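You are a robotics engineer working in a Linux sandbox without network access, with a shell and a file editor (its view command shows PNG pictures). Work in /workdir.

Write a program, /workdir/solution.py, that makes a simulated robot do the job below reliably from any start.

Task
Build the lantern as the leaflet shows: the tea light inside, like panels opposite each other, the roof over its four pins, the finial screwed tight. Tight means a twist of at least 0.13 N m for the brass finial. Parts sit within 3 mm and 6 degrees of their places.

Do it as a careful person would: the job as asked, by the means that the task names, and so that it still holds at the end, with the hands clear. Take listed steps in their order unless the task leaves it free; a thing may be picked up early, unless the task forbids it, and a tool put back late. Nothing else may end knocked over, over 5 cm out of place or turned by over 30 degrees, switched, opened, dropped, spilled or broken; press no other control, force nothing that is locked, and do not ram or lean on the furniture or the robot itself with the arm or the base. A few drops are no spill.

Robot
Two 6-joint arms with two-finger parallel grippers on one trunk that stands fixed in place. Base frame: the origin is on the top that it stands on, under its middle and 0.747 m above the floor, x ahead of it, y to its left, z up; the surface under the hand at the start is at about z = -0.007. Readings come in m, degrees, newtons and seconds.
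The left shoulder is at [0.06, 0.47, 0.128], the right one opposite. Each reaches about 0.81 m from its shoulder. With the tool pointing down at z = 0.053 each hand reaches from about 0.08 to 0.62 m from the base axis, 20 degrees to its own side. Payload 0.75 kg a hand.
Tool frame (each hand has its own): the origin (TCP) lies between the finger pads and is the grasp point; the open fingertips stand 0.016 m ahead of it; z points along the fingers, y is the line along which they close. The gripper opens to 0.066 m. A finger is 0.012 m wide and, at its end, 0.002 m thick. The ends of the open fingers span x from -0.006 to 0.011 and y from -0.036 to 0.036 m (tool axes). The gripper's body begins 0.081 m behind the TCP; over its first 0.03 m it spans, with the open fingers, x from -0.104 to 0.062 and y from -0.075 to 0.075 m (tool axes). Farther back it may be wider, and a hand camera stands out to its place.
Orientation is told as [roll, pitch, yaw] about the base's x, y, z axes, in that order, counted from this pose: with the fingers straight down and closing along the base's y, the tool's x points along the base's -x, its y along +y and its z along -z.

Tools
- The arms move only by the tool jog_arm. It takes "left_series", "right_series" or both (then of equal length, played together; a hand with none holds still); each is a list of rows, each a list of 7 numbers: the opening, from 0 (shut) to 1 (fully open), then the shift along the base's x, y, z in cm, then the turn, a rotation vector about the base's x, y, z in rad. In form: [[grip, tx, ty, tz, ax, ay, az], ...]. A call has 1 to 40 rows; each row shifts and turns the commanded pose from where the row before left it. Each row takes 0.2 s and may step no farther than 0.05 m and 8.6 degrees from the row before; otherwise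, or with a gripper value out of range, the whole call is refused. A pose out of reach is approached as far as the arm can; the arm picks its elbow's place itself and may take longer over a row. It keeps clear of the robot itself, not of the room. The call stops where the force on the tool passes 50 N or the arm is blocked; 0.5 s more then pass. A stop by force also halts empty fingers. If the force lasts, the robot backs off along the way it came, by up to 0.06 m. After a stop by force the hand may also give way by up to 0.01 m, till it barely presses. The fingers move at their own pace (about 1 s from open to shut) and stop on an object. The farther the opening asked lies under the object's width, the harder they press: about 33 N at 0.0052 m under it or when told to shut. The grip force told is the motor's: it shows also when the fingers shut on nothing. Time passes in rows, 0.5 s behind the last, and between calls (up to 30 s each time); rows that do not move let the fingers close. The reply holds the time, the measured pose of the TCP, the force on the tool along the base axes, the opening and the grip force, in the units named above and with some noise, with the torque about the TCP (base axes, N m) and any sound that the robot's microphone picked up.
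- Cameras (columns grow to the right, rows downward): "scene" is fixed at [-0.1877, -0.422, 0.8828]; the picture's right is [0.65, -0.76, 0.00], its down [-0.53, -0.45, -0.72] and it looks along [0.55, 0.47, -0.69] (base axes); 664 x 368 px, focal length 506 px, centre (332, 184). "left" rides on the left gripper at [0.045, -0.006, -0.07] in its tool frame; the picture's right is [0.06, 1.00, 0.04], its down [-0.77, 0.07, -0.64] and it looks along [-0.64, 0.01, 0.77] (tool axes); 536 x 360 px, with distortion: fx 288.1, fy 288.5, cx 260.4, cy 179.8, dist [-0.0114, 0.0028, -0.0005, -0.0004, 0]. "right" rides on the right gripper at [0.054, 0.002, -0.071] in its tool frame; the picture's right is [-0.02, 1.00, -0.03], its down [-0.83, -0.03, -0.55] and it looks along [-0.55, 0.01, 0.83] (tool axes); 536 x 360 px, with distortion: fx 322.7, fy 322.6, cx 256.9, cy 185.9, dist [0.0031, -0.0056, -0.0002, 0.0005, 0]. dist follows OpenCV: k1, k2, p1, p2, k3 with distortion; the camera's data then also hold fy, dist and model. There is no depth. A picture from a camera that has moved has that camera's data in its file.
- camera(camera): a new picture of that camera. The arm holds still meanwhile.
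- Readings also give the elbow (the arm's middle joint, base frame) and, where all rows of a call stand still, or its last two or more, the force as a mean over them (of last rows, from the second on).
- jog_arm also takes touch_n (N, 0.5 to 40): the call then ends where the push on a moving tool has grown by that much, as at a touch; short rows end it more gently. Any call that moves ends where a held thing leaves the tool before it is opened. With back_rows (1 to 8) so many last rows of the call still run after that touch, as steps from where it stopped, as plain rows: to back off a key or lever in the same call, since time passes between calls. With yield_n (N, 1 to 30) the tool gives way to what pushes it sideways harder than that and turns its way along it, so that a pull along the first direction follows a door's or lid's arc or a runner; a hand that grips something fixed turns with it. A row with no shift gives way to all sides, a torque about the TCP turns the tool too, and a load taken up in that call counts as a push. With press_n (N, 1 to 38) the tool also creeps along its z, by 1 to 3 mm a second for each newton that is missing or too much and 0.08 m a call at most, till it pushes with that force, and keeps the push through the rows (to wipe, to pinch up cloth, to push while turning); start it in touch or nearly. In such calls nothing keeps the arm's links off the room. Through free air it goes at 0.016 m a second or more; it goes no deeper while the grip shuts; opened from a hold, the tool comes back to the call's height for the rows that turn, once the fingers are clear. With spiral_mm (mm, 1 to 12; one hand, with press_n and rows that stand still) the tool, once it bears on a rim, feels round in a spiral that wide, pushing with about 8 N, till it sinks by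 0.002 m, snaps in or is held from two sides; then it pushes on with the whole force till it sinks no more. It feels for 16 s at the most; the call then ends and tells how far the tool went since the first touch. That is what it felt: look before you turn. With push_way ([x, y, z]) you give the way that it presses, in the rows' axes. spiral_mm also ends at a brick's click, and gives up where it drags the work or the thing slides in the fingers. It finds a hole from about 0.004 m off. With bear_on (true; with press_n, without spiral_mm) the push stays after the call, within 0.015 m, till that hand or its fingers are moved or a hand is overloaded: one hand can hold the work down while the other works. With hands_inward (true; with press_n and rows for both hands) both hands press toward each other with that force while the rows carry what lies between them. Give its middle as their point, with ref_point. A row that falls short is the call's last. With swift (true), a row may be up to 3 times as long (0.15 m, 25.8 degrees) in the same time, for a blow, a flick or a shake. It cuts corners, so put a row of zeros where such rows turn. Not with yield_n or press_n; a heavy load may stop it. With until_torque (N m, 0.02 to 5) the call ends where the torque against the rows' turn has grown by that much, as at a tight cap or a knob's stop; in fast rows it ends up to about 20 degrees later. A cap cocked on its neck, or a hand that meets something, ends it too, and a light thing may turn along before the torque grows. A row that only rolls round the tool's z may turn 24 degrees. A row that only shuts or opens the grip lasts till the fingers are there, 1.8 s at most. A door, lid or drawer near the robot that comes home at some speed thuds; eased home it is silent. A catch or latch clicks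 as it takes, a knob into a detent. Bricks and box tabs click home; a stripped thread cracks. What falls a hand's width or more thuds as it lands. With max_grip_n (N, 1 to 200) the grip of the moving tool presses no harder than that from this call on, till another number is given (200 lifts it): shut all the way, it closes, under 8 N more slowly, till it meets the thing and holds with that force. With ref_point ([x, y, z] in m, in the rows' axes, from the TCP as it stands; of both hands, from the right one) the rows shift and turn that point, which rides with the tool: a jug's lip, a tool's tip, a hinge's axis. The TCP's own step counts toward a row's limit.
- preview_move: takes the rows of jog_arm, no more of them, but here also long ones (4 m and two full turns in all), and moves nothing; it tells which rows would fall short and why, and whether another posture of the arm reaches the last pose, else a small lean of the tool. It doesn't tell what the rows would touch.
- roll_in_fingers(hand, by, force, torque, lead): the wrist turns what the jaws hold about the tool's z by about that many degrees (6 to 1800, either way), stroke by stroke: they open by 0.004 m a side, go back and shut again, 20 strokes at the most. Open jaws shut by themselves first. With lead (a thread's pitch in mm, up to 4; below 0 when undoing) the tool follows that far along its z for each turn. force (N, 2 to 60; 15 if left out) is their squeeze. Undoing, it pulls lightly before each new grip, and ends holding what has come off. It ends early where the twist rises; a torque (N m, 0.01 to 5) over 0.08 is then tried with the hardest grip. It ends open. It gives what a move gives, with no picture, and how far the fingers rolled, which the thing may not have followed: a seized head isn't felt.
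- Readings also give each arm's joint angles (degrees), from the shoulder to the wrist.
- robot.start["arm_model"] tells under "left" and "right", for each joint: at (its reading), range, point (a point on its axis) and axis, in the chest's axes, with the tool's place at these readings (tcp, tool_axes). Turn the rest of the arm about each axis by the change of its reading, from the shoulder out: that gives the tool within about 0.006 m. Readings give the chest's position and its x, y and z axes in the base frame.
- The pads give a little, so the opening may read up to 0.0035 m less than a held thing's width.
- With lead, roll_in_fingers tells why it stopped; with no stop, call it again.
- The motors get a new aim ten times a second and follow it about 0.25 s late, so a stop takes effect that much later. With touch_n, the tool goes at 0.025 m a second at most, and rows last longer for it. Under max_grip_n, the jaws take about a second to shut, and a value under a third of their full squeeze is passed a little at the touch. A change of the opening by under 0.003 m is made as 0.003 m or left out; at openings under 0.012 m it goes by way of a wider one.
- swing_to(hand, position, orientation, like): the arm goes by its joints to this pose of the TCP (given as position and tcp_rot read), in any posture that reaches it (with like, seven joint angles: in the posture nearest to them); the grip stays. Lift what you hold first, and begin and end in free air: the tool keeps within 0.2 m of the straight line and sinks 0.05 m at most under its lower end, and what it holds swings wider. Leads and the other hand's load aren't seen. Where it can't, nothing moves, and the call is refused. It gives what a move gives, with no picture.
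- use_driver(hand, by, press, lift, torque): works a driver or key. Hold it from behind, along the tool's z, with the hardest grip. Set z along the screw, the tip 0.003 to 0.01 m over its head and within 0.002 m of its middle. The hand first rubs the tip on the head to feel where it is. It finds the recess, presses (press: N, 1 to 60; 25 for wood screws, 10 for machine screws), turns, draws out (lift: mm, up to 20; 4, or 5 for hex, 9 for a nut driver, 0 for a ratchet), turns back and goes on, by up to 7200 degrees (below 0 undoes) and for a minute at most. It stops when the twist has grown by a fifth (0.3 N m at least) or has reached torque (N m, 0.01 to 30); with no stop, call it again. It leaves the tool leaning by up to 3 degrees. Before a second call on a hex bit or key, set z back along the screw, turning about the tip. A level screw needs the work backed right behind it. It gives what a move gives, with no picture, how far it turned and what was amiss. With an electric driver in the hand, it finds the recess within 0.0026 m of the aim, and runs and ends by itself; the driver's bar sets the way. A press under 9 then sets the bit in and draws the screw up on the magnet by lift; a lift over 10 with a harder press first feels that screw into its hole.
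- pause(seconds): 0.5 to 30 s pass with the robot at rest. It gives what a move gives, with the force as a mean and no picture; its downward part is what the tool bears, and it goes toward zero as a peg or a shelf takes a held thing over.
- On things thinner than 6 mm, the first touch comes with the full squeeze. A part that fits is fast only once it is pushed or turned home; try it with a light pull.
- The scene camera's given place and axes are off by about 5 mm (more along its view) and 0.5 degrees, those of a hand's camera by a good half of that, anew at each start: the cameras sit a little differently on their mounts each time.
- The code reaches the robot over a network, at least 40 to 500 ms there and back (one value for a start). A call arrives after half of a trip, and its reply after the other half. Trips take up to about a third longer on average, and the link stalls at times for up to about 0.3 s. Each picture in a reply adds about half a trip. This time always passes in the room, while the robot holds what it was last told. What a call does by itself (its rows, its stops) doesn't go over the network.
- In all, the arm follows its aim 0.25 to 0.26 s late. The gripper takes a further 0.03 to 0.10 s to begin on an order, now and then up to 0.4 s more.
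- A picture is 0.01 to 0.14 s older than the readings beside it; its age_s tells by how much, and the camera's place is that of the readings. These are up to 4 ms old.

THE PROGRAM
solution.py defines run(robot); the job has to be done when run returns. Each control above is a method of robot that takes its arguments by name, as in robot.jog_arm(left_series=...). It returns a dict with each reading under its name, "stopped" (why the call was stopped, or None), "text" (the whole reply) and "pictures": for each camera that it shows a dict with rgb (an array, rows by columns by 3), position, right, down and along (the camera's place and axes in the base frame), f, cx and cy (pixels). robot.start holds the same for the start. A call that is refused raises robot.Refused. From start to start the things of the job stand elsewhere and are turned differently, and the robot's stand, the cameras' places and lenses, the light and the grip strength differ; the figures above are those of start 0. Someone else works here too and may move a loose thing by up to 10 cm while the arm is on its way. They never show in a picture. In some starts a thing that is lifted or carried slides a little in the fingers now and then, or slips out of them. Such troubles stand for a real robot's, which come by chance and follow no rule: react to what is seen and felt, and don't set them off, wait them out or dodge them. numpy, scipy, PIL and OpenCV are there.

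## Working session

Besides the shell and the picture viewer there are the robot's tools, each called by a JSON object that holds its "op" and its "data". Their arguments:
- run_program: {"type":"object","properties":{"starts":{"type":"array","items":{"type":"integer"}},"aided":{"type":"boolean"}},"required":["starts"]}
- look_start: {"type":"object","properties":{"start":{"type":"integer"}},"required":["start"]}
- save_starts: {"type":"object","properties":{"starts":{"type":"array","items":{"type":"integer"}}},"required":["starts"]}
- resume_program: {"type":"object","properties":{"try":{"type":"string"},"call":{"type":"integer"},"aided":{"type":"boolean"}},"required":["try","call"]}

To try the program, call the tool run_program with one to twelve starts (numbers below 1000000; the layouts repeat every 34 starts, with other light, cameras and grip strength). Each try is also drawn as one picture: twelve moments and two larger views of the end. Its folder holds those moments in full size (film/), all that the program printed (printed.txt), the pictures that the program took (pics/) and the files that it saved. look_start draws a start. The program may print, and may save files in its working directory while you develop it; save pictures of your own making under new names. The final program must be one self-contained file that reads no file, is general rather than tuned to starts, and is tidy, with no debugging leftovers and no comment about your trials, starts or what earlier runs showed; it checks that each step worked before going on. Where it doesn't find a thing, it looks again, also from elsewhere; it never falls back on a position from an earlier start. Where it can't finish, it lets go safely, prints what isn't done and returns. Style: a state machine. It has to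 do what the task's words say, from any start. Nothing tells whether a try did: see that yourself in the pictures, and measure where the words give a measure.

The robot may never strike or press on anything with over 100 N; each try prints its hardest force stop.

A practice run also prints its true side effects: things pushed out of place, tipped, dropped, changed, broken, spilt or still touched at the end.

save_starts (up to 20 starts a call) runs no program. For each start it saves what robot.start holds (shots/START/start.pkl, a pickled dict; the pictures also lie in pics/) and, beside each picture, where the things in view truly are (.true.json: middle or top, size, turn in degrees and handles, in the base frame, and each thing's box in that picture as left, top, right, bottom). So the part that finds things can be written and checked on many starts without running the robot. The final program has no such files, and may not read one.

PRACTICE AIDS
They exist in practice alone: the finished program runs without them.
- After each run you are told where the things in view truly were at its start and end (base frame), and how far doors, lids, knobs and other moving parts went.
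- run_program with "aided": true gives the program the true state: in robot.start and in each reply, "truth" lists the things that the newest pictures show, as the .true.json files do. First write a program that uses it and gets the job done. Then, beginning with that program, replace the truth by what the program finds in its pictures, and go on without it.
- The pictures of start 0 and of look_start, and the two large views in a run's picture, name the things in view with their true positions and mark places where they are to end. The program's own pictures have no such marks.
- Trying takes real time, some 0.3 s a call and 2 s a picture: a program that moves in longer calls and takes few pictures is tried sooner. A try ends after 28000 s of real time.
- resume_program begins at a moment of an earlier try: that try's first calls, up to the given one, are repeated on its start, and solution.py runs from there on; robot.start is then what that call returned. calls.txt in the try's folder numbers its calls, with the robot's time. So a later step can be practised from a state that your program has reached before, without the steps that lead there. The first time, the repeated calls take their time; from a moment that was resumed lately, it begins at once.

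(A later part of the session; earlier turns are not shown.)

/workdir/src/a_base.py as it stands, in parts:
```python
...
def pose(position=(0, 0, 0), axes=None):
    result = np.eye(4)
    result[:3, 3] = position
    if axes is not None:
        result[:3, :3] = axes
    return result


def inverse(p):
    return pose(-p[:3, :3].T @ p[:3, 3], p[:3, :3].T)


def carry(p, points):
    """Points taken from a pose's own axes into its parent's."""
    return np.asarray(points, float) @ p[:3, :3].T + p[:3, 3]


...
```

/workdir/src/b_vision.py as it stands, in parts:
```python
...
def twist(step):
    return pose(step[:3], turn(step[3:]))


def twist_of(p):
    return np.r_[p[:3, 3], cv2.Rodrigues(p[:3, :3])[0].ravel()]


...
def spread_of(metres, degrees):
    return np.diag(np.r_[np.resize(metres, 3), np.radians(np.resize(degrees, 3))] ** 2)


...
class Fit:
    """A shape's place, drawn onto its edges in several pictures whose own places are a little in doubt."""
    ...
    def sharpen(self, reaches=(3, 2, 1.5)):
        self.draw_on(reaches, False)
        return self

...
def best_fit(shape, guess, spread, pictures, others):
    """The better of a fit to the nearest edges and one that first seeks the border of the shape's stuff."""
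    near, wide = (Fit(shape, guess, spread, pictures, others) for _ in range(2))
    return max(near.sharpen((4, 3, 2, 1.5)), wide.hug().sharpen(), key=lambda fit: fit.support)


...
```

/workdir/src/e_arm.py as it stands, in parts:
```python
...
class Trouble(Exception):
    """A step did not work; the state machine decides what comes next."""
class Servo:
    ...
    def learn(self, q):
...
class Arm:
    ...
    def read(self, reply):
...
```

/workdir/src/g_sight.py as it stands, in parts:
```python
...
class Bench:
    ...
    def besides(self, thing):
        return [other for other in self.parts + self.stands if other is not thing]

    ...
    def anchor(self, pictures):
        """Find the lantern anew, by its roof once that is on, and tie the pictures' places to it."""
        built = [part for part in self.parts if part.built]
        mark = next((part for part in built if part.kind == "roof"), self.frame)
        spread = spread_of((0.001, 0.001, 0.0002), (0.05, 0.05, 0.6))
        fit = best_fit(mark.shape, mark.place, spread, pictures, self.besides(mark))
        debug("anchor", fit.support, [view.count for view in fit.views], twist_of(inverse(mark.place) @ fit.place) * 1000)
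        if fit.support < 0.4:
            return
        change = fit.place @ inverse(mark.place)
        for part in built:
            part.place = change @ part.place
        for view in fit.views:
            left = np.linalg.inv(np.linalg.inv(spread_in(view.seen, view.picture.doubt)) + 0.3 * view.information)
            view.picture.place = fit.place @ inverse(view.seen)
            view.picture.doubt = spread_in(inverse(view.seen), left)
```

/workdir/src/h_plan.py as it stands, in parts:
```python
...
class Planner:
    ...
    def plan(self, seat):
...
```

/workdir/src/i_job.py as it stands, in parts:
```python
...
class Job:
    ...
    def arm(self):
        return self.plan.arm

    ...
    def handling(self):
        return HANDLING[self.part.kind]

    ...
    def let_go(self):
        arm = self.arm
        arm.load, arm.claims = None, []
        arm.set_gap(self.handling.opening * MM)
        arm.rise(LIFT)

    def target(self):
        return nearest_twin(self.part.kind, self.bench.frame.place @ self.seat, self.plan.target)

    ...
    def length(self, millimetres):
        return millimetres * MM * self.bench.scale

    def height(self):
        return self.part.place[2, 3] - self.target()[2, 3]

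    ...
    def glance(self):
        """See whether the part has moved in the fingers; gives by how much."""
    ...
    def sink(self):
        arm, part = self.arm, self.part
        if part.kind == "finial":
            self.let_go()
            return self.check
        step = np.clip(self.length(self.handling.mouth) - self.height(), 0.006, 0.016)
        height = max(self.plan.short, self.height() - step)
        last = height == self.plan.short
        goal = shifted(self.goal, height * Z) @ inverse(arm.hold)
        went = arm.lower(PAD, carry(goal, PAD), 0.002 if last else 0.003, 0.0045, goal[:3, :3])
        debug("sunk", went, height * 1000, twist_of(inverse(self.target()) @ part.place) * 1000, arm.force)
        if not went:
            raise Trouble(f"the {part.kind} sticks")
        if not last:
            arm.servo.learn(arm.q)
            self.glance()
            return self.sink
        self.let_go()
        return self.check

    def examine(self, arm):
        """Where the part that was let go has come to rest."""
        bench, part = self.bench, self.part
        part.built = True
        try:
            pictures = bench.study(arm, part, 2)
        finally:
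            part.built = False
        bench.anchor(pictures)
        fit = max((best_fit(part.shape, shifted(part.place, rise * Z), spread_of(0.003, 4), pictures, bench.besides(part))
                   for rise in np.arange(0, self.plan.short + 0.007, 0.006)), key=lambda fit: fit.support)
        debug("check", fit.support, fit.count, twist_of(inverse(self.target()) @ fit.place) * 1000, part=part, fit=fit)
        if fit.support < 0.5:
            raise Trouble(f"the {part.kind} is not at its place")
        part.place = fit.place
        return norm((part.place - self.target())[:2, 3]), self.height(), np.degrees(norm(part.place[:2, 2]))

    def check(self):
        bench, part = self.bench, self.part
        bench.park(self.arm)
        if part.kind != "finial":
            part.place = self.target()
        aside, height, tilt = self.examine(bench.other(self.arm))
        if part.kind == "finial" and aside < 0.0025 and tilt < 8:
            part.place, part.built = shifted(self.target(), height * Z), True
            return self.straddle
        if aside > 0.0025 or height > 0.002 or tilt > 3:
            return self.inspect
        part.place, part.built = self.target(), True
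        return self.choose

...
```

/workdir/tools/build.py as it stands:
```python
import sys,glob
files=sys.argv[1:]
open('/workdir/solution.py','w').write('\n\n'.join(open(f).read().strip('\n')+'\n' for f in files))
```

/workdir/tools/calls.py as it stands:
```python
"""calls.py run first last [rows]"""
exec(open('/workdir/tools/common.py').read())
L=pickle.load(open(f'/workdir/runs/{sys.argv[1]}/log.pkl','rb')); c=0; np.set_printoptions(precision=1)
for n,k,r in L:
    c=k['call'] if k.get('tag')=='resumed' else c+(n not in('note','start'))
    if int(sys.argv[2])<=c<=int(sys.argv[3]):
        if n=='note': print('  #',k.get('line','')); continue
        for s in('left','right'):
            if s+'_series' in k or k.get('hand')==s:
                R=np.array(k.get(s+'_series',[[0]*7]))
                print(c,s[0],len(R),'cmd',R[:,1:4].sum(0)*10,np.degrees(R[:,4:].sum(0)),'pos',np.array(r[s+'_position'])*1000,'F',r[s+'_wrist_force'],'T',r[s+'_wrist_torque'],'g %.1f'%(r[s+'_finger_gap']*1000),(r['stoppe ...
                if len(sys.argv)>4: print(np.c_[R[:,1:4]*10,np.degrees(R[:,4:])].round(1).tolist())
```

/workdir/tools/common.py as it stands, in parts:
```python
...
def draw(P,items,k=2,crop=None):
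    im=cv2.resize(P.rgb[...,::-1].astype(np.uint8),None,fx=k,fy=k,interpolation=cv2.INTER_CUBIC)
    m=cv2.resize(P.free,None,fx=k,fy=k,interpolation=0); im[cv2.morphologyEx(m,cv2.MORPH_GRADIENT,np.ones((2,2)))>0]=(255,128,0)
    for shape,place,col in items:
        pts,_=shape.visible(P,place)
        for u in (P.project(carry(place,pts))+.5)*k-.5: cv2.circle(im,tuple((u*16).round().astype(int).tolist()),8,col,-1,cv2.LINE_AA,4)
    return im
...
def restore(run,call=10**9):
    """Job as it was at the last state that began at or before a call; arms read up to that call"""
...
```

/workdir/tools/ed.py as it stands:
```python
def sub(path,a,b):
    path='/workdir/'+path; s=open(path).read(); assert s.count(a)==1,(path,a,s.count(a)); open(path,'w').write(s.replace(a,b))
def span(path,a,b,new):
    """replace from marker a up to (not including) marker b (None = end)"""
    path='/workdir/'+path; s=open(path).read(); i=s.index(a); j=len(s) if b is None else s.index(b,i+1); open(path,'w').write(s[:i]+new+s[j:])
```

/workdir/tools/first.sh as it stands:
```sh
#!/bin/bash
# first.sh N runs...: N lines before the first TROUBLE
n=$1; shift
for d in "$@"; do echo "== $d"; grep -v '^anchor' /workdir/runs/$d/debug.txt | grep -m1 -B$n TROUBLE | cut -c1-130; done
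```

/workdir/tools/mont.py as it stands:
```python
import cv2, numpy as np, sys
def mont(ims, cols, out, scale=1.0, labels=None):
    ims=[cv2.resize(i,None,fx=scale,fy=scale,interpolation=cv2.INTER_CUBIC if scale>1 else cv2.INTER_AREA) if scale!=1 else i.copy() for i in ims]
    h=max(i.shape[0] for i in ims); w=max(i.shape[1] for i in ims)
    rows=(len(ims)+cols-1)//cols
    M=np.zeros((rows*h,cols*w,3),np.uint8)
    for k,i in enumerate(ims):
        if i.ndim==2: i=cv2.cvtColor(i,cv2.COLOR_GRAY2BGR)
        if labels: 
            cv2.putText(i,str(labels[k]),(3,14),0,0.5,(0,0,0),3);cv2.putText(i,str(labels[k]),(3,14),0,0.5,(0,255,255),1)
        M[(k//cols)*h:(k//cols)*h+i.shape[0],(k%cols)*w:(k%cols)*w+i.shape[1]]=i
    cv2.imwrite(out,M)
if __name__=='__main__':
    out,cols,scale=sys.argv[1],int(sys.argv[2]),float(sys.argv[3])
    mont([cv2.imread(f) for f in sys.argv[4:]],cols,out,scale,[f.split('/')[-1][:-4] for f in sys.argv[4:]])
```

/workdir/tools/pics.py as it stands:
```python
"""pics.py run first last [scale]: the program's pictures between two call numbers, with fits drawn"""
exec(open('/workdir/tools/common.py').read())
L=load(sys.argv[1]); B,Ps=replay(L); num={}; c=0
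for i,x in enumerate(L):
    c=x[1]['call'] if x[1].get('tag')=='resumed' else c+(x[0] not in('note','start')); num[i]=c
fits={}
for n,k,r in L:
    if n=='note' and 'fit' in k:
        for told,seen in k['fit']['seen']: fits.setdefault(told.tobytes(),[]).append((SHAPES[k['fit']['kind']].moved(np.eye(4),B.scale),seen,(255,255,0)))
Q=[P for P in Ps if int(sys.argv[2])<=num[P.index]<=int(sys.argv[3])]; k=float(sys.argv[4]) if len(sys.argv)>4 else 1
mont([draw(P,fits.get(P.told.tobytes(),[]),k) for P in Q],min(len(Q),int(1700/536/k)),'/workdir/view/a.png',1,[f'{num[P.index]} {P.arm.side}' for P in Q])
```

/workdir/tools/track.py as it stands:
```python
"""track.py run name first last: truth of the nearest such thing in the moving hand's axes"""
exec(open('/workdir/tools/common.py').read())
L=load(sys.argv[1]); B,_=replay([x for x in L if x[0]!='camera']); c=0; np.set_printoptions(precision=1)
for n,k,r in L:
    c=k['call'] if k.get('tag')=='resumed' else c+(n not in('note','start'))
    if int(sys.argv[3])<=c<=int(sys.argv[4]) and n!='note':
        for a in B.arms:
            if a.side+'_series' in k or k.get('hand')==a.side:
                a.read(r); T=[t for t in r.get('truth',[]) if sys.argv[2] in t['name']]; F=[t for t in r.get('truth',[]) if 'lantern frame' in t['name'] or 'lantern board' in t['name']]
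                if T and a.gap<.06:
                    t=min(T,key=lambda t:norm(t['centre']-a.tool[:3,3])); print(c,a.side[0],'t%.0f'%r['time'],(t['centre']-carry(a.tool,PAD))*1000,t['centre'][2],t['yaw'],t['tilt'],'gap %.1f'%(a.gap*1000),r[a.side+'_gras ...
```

View /workdir/view/a.png

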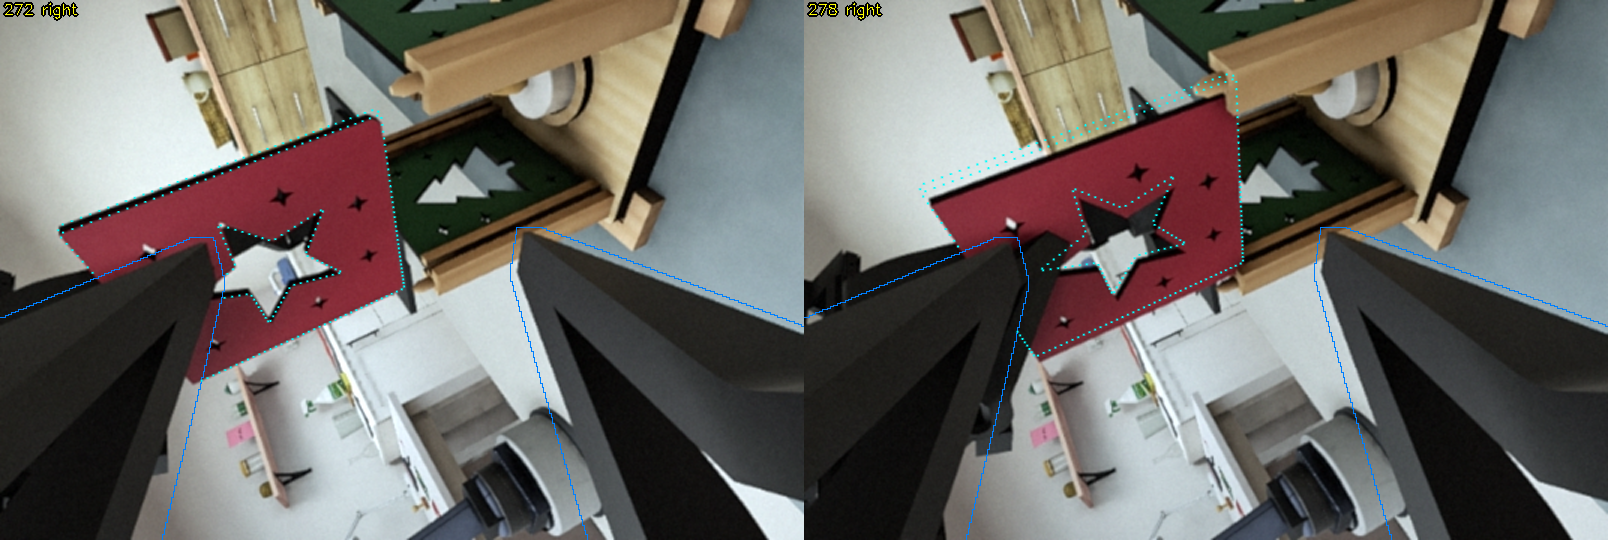

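```bash
cd /workdir && cat > /tmp/t.py <<'EOF'
exec(open('/workdir/tools/common.py').read())
J,B,Ps=restore('029_start0',278)
P=[p for p in Ps if p.call==278][0]; part=J.part
ims=[draw(P,[(part.shape,inverse(P.place)@part.place,(255,255,0))],1.5)]
B.anchor([P])
ims+=[draw(P,[(part.shape,inverse(P.place)@part.place,(255,255,0))],1.5)]
for reaches in ((1.5,),(3,2,1.5),(4,3,2,1.5)):
  for sp in (spread_of(0.0002,0.1),spread_of((0.004,.0002,.004),(.1,6,.1))):
    f=Fit(part.shape,part.place,sp,[P],B.besides(part)).sharpen(reaches); print(reaches,f.support,f.count,twist_of(inverse(part.place)@f.place)*1000)
mont(ims,2,'/workdir/view/a.png',1,['a','b'])
EOF
python3 /tmp/t.py; sed -n 179,216p src/b_vision.py; sed -n 246,268p src/b_vision.py
```

```text
(1.5,) 0.14423076923076922 208 [ 0.66  0.37 -0.26 -1.76  1.22  0.68]
(1.5,) 0.20673076923076922 208 [ 3.16 -0.04 -0.59 -0.05 -0.45 -0.12]
(3, 2, 1.5) 0.08173076923076923 208 [ 1.53  0.86 -0.22 -2.74  3.35  1.7 ]
(3, 2, 1.5) 0.19230769230769232 208 [ 7.49 -0.1  -0.59 -0.05  4.76  0.15]
(4, 3, 2, 1.5) 0.11538461538461539 208 [ 1.55  0.79 -0.26 -3.09  4.34  2.36]
(4, 3, 2, 1.5) 0.16826923076923078 208 [ 8.69 -0.09 -0.62 -0.11  4.12  0.16]
    def hides(self, eye, points, short=0.0006):
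        """Which points lie behind this shape as seen from the eye, all in the shape's axes."""
        way = points - eye
        start = (self.planes[..., 3] - 0.00005 - self.planes[..., :3] @ eye)[..., None].astype(np.float32)
        rate = (self.planes[..., :3] @ way.T).astype(np.float32)
        rate[np.abs(rate) < 1e-9] = 1e-9
        crossing = start / rate
        enter = np.where(rate < 0, crossing, 0).max(1)
        leave = np.where(rate > 0, crossing, 9).min(1)
        return (enter < np.minimum(leave, 1 - short / np.linalg.norm(way, axis=1))).any(0)

    def mask(self, picture, place):
        canvas = np.zeros((picture.height, picture.width), np.float32)
        for corners in self.corners:
            corners = carry(place, corners)
            if self.dark_rim:
                corners = min(np.split(corners, 2), key=lambda face: norm(face.mean(0)))
            picture.paint(canvas, corners, 1.0)
        if self.windows:
            window = min((carry(place, window) for window in self.windows), key=lambda face: norm(face.mean(0)))
            cv2.fillPoly(canvas, [(picture.project(window) * 16).astype(np.int32)], 0.0, shift=4)
        return canvas

    def visible(self, picture, place, others=()):
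        """Points and directions of the edges that show at this place in the camera's axes."""
        eye = inverse(place)[:3, 3]
        way = eye - self.edges[:, :3]
        first, second = (way * self.edges[:, 6:9]).sum(1) > 0, (way * self.edges[:, 9:12]).sum(1) > 0
        edges = self.edges[np.where(self.edges[:, 12] > 0, first | second, first ^ second)]
        seen = carry(place, edges[:, :3])
        edges = edges[(seen[:, 2] > 0.02) & picture.shows(picture.project(seen))]
        edges = edges[~self.hides(eye, edges[:, :3])]
        for shape, where in others:
            back = inverse(where)
            edges = edges[~shape.hides(back[:3, 3], carry(back @ place, edges[:, :3]), 0.002)]
        return edges[:, :3], edges[:, 3:6]


def across(picture, points, ways):
    """Pixel positions of edge points given in the camera's axes, and the edges' normals there."""
    uv = picture.project(points)
    along = picture.project(points + ways * 0.0005) - uv
    return uv, unit(np.c_[along[:, 1], -along[:, 0]] + 1e-9)


def find_edges(image, uv, normals, reach, falling=False):
    """Offset along each normal of the likeliest edge within reach, and its strength."""
    offsets = np.arange(-reach - 1.5, reach + 1.6, 0.5)
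    line = uv[:, None] + normals[:, None] * offsets[:, None]
    beside = normals[:, None, ::-1] * [1, -1]
    profile = sum(lookup(image, line + beside * k) for k in (-1, 0, 1)).reshape(len(uv), len(offsets), -1) / 3
    slope = (profile[:, :-4] + profile[:, 1:-3] - profile[:, 3:-1] - profile[:, 4:]) / 2
    slope = slope[..., 0].clip(0) if falling else np.sqrt((slope ** 2).mean(2))
    before, here, after = slope[:, :-2], slope[:, 1:-1], slope[:, 2:]
    offsets = offsets[3:-3]
    score = ((here >= before) & (here > after)) * np.sqrt(here) * np.exp(-(offsets / reach) ** 2)
    best = (np.arange(len(uv)), score.argmax(1))
    bend = np.minimum(before[best] - 2 * here[best] + after[best], -1e-6)
    offset = offsets[best[1]] + (0.25 * (before[best] - after[best]) / bend).clip(-0.5, 0.5)
    return offset, here[best] * (score[best] > 0)
```

View /workdir/view/a.png

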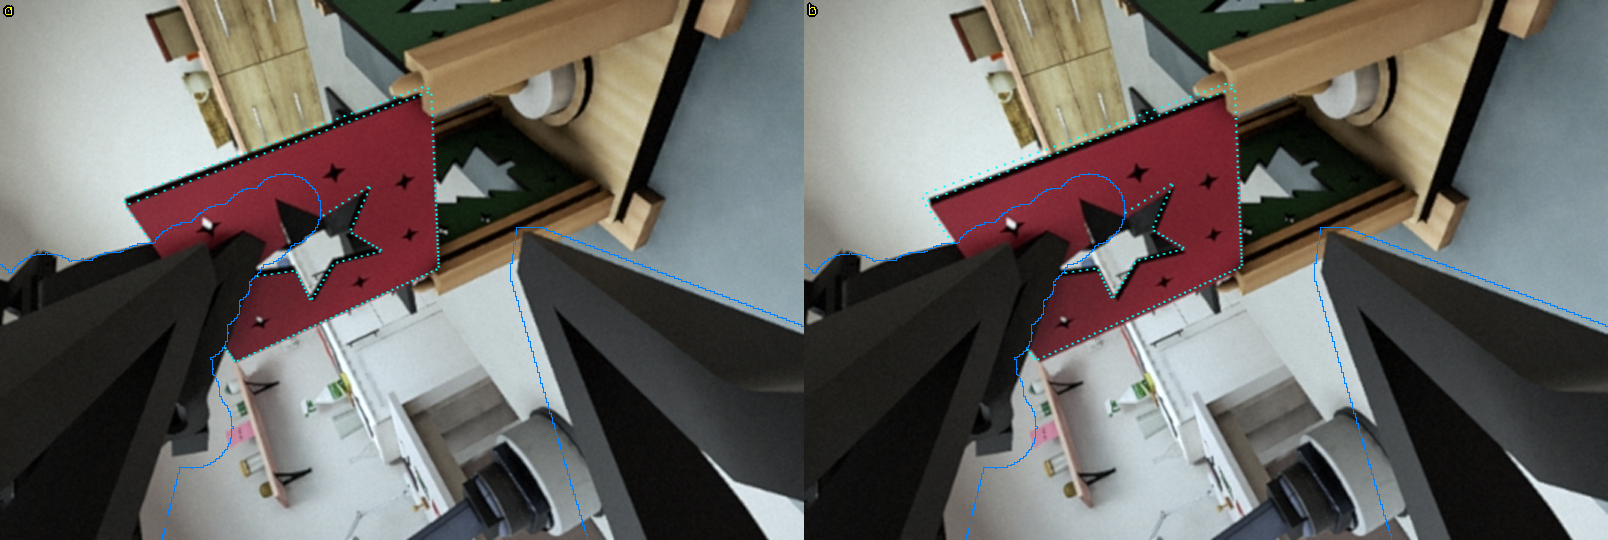

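```bash
cd /workdir && cat > tools/free.py <<'EOF'
"""free.py run first last: believed vs freely fitted pose of the held part against its seat, per picture"""
exec(open('/workdir/tools/common.py').read())
import functools
opened=functools.cache(opened); np.set_printoptions(precision=1)
run=sys.argv[1]; ims=[]
for P in [p for p in opened(run)[2] if int(sys.argv[2])<=p.call<=int(sys.argv[3])]:
    J,B,_=restore(run,P.call); part=J.part
    if not J.arm.load: continue
    old=P.place; B.anchor([P])
    f=max((best_fit(part.shape,part.place@pose((0,y,0)),spread_of(0.003,3),[P],B.besides(part)) for y in (0,-.002,.002)),key=lambda f:f.support)
    T=inverse(J.target())
    print(P.call,'belief',twist_of(T@part.place)*1000,'seen %.2f'%f.support,twist_of(T@f.place)*1000,'sd',np.sqrt(np.diag(f.spread))[:3]*1000,'cam',(T[:3,:3]@(carry(P.place@inverse(old),part.place[:3,3])-part.place[:3,3]))*1000)
EOF
python3 tools/free.py 029_start0 260 278; echo; python3 tools/free.py 029_start4 255 275; echo;  python3 tools/free.py 029_start8 262 286
```

```text
264 belief [ -1.2  -0.1 118.6   2.9   4.    2.3] seen 0.98 [  1.5   0.3 117.7  -1.3   4.6   2. ] sd [0.8 0.3 0.3] cam [-0.1  0.1 -0.1]
266 belief [ -0.8  -0.7 118.5   2.8   3.8   5.1] seen 0.91 [  0.8   1.9 117.4   9.2  -1.9  -5.8] sd [0.5 0.7 0.3] cam [ 0.  -0.2 -0.4]
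269 belief [ -0.6   0.1 117.9   1.5   1.9   5.8] seen 0.76 [ -0.8  -0.3 117.6  -0.4   2.    7.1] sd [0.3 0.4 0.3] cam [0.3 0.2 0. ]
272 belief [ -0.9  -0.6 113.6   0.4   0.1   0.9] seen 0.34 [  0.2  -0.3 113.    2.2 -11.6  10.1] sd [0.3 0.4 0.3] cam [ 0.2  0.2 -0.1]
278 belief [-0.2  0.6 94.6  2.5 -0.4 -4. ] seen 0.17 [ 7.4  0.  94.2 22.1 17.3 24.7] sd [0.7 0.5 0.3] cam [ 0.3  0.3 -0.5]

258 belief [  0.5   3.9 120.8   1.7  -7.    0.9] seen 0.93 [  0.3   3.5 120.    8.3 -10.6   3.5] sd [0.5 0.6 0.4] cam [-0.2 -0.  -0.3]
260 belief [  0.8   3.7 120.8   1.8  -7.1   1. ] seen 0.93 [ -0.2   4.  119.3   7.2   1.1   5.8] sd [0.4 0.4 0.4] cam [ 0. -0. -0.]
262 belief [  0.6   3.4 119.9   3.6  -5.9   2.3] seen 0.89 [  0.5   4.3 119.3   9.   -6.   22.5] sd [0.2 0.4 0.4] cam [0.1 0.  0.1]
264 belief [ -0.1  -1.9 108.9  -7.3   0.4  -2.8] seen 0.71 [ -0.2  -0.8 108.1   4.7   1.9  18.7] sd [0.2 0.5 0.4] cam [0.1 0.1 0.1]
270 belief [ 0.2  0.2 91.3 10.8  8.3 -2.6] seen 0.26 [  1.3  -2.2  87.4 -25.5  -6.3  21.7] sd [0.3 1.1 0.9] cam [0.1 0.2 0. ]
272 belief [-0.3  0.  77.  15.4  7.1 -0.5] seen 0.04 [  2.4 -11.6  69.  130.5  66.4  55.6] sd [0.9 1.7 1.8] cam [ 0.1  0.6 -0.3]

267 belief [  1.4  -1.  119.4   2.5   3.7  -4.7] seen 0.95 [  1.8  -1.5 120.8   0.1  -2.5  -4.3] sd [0.5 0.4 0.4] cam [0.4 0.2 0.3]
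270 belief [  1.2  -1.  119.3   2.5   3.6  -7.6] seen 0.95 [  2.   -1.  121.1   0.6   5.3  -3.7] sd [1.  0.6 0.6] cam [ 0.2  0.  -0.1]
272 belief [  1.6  -1.7 120.6   1.4  -0.3  -7.3] seen 0.91 [  1.6  -1.6 120.7 -11.2   0.2  -2.4] sd [0.3 0.6 0.4] cam [ 0.  -0.1  0.2]
274 belief [ -0.6  -0.  102.4  -3.   -1.7  -2.6] seen 0.90 [ -0.7   0.5 102.6  -7.4   1.4   5.1] sd [0.3 0.5 0.4] cam [ 0.  -0.1  0.2]
278 belief [  0.1  -0.3  89.7 -10.7  -2.1  -5. ] seen 0.91 [  0.    0.5  90.2 -13.   -1.4   1.4] sd [0.3 0.6 0.5] cam [ 0.1 -0.2  0.2]
280 belief [  0.8  -1.   82.8 -12.8  -5.2  -2. ] seen 0.68 [ 0.3  0.1 83.7  1.3 -1.7 20.5] sd [0.3 0.9 0.6] cam [ 0.1 -0.2  0.1]
282 belief [  0.7  -1.2  71.3 -13.5  -1.7   1.2] seen 0.36 [ 0.4 -1.6 74.5 -5.7 -1.3 68.5] sd [0.4 1.6 0.9] cam [ 0.  -0.1 -0.3]
284 belief [ 2.2 -2.3 53.2 -1.8  0.9  0.1] seen 0.06 [ -0.4  -8.6  62.2  86.1  22.4 -33.6] sd [0.8 2.2 1.3] cam [-0.   0.  -0.9]
```

```bash
cd /workdir && python3 - <<'EOF'
import sys; sys.path.insert(0,'tools')
from ed import *
sub('src/g_sight.py','change = fit.place @ inverse(mark.place)','change = twist(twist_of(fit.place @ inverse(mark.place)))')
EOF
sed -n 270,277p src/b_vision.py; tools/first.sh 14 029_start10 029_start2; grep -c anchor runs/029_start2/debug.txt; grep -n -m1 TROUBLE runs/029_start2/debug.txt;  python3 tools/calls.py 029_start5 167 176 | grep -v '#' | cut -c1-200; python3 tools/track.py 029_start5 'fir panel' 160 176
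```

```text
def twist(step):
    return pose(step[:3], turn(step[3:]))


def twist_of(p):
    return np.r_[p[:3, 3], cv2.Rodrigues(p[:3, :3])[0].ravel()]


== 029_start10
gripped 32.80 35.10 [0.1 -0.0 -0.6]
state carry tea light call 136 t 260
state measure tea light call 137 t 266
hold 0.85 199 [-0.6 0.1 -0.6 5.8 28.0 0.9]
state line_up tea light call 144 t 282
squared [-0.7 -0.4 12.8 -5.6 3.9 -2.0]
hold 0.90 70 [1.4 0.1 0.5 -0.2 -10.5 0.1]
state enter tea light call 146 t 284
above [-0.1 0.1 7.8 -11.5 11.1 -0.5]
hold 0.81 57 [-0.1 0.0 1.1 0.1 39.8 -0.2]
moved 1.85 0.61
pecked 2.63 [-0.1 -0.0 1.9 -4.6 43.1 -0.9] [2.3 -2.1 5.1]
state sink tea light call 152 t 290
sunk False 0.00 [0.6 1.1 2.6 3.2 -5.6 -1.3] [3.6 -3.8 7.9]
TROUBLE sink the tea light sticks
== 029_start2
hold 0.71 157 [1.2 -0.1 -0.5 -0.4 -5.1 0.1]
state sink fir call 247 t 469
sunk True 0.00 [-0.4 0.2 -0.3 1.6 0.3 2.3] [0.5 0.7 3.6]
state check fir call 250 t 474
check 0.50 344 [2.6 0.6 -0.2 3.5 1.2 2.4]
state inspect fir call 255 t 489
inspect 0.86 582 [-1.8 -0.2 -0.1 -1.3 -1.7 -2.0]
state pick fir call 264 t 522
last look 0.71 190 [0.1 -0.1 0.1 -3.5 2.8 0.7]
at grasp [0.5 0.3 -0.1]
gripped 3.00 3.80 [0.0 -0.0 -0.8]
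state carry fir call 272 t 544
state measure fir call 273 t 547
hold 0.20 757 [4.2 -1.1 -0.4 5.2 91.6 -5.1]
TROUBLE measure the fir is not in the hand
136
160:TROUBLE measure the fir is not in the hand
168 l 5 cmd [  3.4   0.7 -19.4] [0. 0. 0.] pos [400.4 -27.1 146.7] F [9.3, -11.5, 2.1] T [0.22, 0.11, -0.08] g 2.8 
170 l 5 cmd [ -1.4  -3.4 -23.6] [0. 0. 0.] pos [400.4 -28.  131.6] F [7.3, -5.7, 1.4] T [0.28, 0.11, -0.11] g 2.8 
172 l 5 cmd [  0.4  -0.6 -25.4] [0.6 0.6 0. ] pos [401.6 -28.7 122.6] F [1.9, -1.5, 7.4] T [0.6, 0.26, -0.09] g 2.8 
173 l 2 cmd [ 1.8 -1.7  3.8] [1.1 0.6 0.2] pos [402.  -29.6 121. ] F [-8.1, 9.8, -2.8] T [-0.19, -0.15, 0.05] g 2.8 
174 l 2 cmd [-1.5  1.5 -1.8] [0. 0. 0.] pos [401.8 -29.8 120.8] F [3.0, -2.5, 2.8] T [0.11, 0.21, -0.11] g 2.8 
175 l 2 cmd [-0.1 -0.1 -2.2] [0. 0. 0.] pos [401.8 -29.6 119.5] F [1.9, -3.2, 3.1] T [0.16, 0.16, -0.07] g 2.8 
176 l 1 cmd [0. 0. 0.] [0. 0. 0.] pos [401.8 -29.6 119.5] F [2.3, -2.3, 3.4] T [0.18, 0.17, -0.1] g 2.8 
160 l t301 [ -3.5  12.3 -21.3] 0.161 96.0 1 gap 2.8 32.8 [([0.352, -0.024, 0.064], 0)]
162 l t302 [ -4.3  12.  -21.6] 0.156 95.0 1 gap 2.8 32.9 [([0.352, -0.024, 0.064], 0)]
164 l t304 [ -4.3  11.5 -21.2] 0.147 96.0 1 gap 2.8 33.0 [([0.352, -0.024, 0.064], 0)]
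166 l t306 [ -3.8  12.4 -21.8] 0.131 96.0 0 gap 2.8 32.9 [([0.352, -0.024, 0.064], 0)]
168 l t307 [ -4.2  11.1 -20.9] 0.113 95.0 0 gap 2.8 33.2 [([0.352, -0.025, 0.064], 0)]
170 l t309 [ -3.3  11.1 -21.9] 0.097 96.0 1 gap 2.8 33.1 [([0.352, -0.025, 0.064], 0)]
172 l t311 [ -3.4  11.8 -21.9] 0.088 95.0 1 gap 2.8 33.2 [([0.353, -0.026, 0.064], 0)]
173 l t312 [ -3.7  11.5 -21.1] 0.087 95.0 1 gap 2.8 33.0 [([0.353, -0.026, 0.064], 0)]
174 l t313 [ -3.5  11.7 -20.9] 0.087 95.0 1 gap 2.8 32.9 [([0.353, -0.026, 0.064], 0)]
175 l t314 [ -3.5  11.5 -21.6] 0.085 96.0 0 gap 2.8 32.7 [([0.353, -0.026, 0.064], 0)]
176 l t314 [ -3.5  11.5 -21.6] 0.085 96.0 0 gap 2.8 33.2 [([0.353, -0.026, 0.064], 0)]
```

```bash
cd /workdir && rm -f view/*; python3 tools/pics.py 029_start5 169 186 1; python3 tools/track.py 029_start10 'tea light' 144 162; python3 tools/calls.py 029_start10 147 160 | grep -v '#' | cut -c1-200
```

```text
145 l t284 [-4.9 -0.1  6.5] 0.05 -165.0 2 gap 32.8 33.4 [([0.348, 0.119, 0.064], 0)]
147 l t286 [-5.4 -0.1  6.8] 0.047 -165.0 2 gap 32.8 32.7 [([0.348, 0.119, 0.064], 0)]
148 l t287 [-5.6  0.4  6.8] 0.045 -165.0 2 gap 32.8 32.9 [([0.348, 0.119, 0.064], 0)]
149 l t288 [-5.5  0.1  6.2] 0.044 -165.0 2 gap 32.8 32.6 [([0.348, 0.119, 0.064], 0)]
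150 l t289 [-5.4 -0.1  6.4] 0.045 -165.0 2 gap 32.8 33.1 [([0.348, 0.119, 0.064], 0)]
151 l t290 [-5.   0.8  6.4] 0.038 -165.0 2 gap 32.8 33.0 [([0.348, 0.119, 0.064], 0)]
153 l t292 [-5.3  0.7  7.1] 0.039 -165.0 3 gap 32.8 32.8 [([0.348, 0.119, 0.064], 0)]
154 l t293 [-5.7  0.9  6.8] 0.039 -165.0 4 gap 32.8 32.8 [([0.348, 0.119, 0.064], 0)]
155 l t294 [-5.9  1.   6.8] 0.039 -165.0 4 gap 32.8 33.0 [([0.348, 0.118, 0.064], 0)]
156 l t295 [-5.   1.   6.7] 0.039 -165.0 4 gap 32.8 33.4 [([0.348, 0.118, 0.064], 0)]
157 l t296 [-5.2  1.1  6.7] 0.039 -165.0 4 gap 32.8 32.6 [([0.349, 0.118, 0.064], 0)]
159 l t299 [-5.4  0.6  6.6] 0.048 -165.0 4 gap 32.8 32.8 [([0.349, 0.118, 0.064], 0)]
160 l t300 [-5.3  0.7  6.4] 0.06 -165.0 4 gap 32.8 32.7 [([0.349, 0.118, 0.064], 0)]
147 l 2 cmd [-1.2 -2.1 -4.5] [0. 0. 0.] pos [348.4 118.7  52.9] F [2.0, -1.9, 3.5] T [0.14, 0.09, -0.01] g 32.8 
148 l 2 cmd [ 2.1  2.1 -1.2] [0. 0. 0.] pos [349.6 119.2  50.9] F [0.9, -2.4, 2.7] T [0.14, 0.1, 0.01] g 32.8 
149 l 2 cmd [ 2.2 -2.7  4.7] [0. 0. 0.] pos [348.6 120.3  50.5] F [-7.2, 8.1, -0.2] T [-0.09, -0.13, -0.02] g 32.8 
150 l 2 cmd [ 0.7 -0.7  1. ] [0. 0. 0.] pos [349.5 119.6  51.3] F [-6.7, 7.5, -0.6] T [-0.12, -0.13, 0.01] g 32.8 
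151 l 3 cmd [ -4.3   1.6 -10.9] [0. 0. 0.] pos [349.1 119.7  44.3] F [2.3, -2.1, 5.1] T [0.22, 0.1, -0.03] g 32.8 
153 l 2 cmd [ 3.1 -0.1 12.2] [-2.5 -0.3  0.1] pos [349.4 120.   44.7] F [6.4, -7.0, 1.4] T [0.21, 0.06, -0.01] g 32.8 
154 l 2 cmd [ 0.1 -0.  -0.1] [-1.2 -0.9  0.1] pos [349.8 119.9  44.9] F [4.6, -6.6, 3.3] T [0.26, 0.12, 0.03] g 32.8 
155 l 2 cmd [-0.1  0.2 -3.1] [0. 0. 0.] pos [349.9 119.9  44.9] F [4.7, -6.1, 5.4] T [0.32, 0.15, 0.0] g 32.8 
156 l 2 cmd [-0.2  0.2 -3.2] [0. 0. 0.] pos [350.  119.9  44.9] F [3.6, -3.8, 7.9] T [0.37, 0.22, 0.07] g 32.8 
157 l 1 cmd [0. 0. 0.] [0. 0. 0.] pos [350.2 119.8  44.9] F [4.2, -4.4, 6.3] T [0.29, 0.19, 0.02] g 32.8 
158 r 1 cmd [0. 0. 0.] [0. 0. 0.] pos [406.1   2.5 112.9] F [1.4, 0.6, 2.7] T [-0.08, 0.02, 0.04] g 65.5 
159 l 4 cmd [ 3.3 -3.3 25.3] [-1.2 -1.1 -0.2] pos [349.3 120.4  54.1] F [-0.9, 0.6, -5.8] T [-0.09, -0.18, -0.03] g 32.8 
160 l 2 cmd [-2.1 -0.5 10.5] [ 0.5 -0.1 -0. ] pos [348.2 120.3  66.3] F [-0.6, 2.5, -5.6] T [-0.2, -0.09, 0.01] g 32.8 
```

View /workdir/view/a.png

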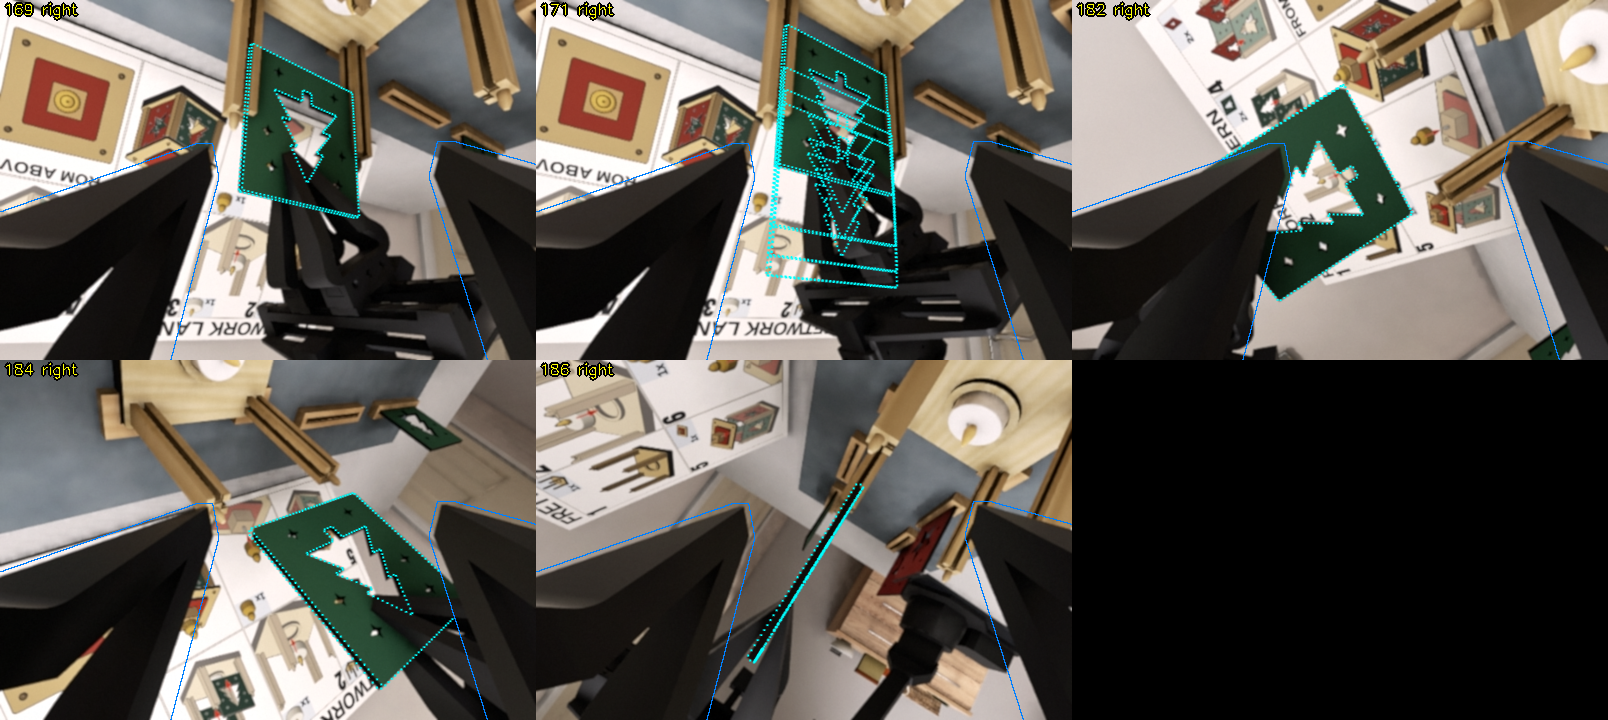

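```bash
cd /workdir && python3 - <<'EOF'
import sys; sys.path.insert(0,'tools')
from ed import *
F='src/i_job.py'
span(F,'        if not went:','    def examine','''        if went and not last:
            arm.servo.learn(arm.q)
            self.glance()
            return self.sink
        if not went and self.length(self.handling.mouth) - self.height() < 0.035:
            raise Trouble(f"the {part.kind} sticks")
        self.let_go()
        return self.check

''')
sub(F,'''        part.built = True
        try:''','''        rises = np.arange(0, self.height() + 0.007, 0.006)
        part.place, part.built = self.target(), True
        try:''')
sub(F,'np.arange(0, self.plan.short + 0.007, 0.006))','rises)')
sub(F,'''        if part.kind != "finial":
            part.place = self.target()
''','')
EOF
python3 tools/build.py src/*.py exp/logger.py
```

```text
(no output)
```

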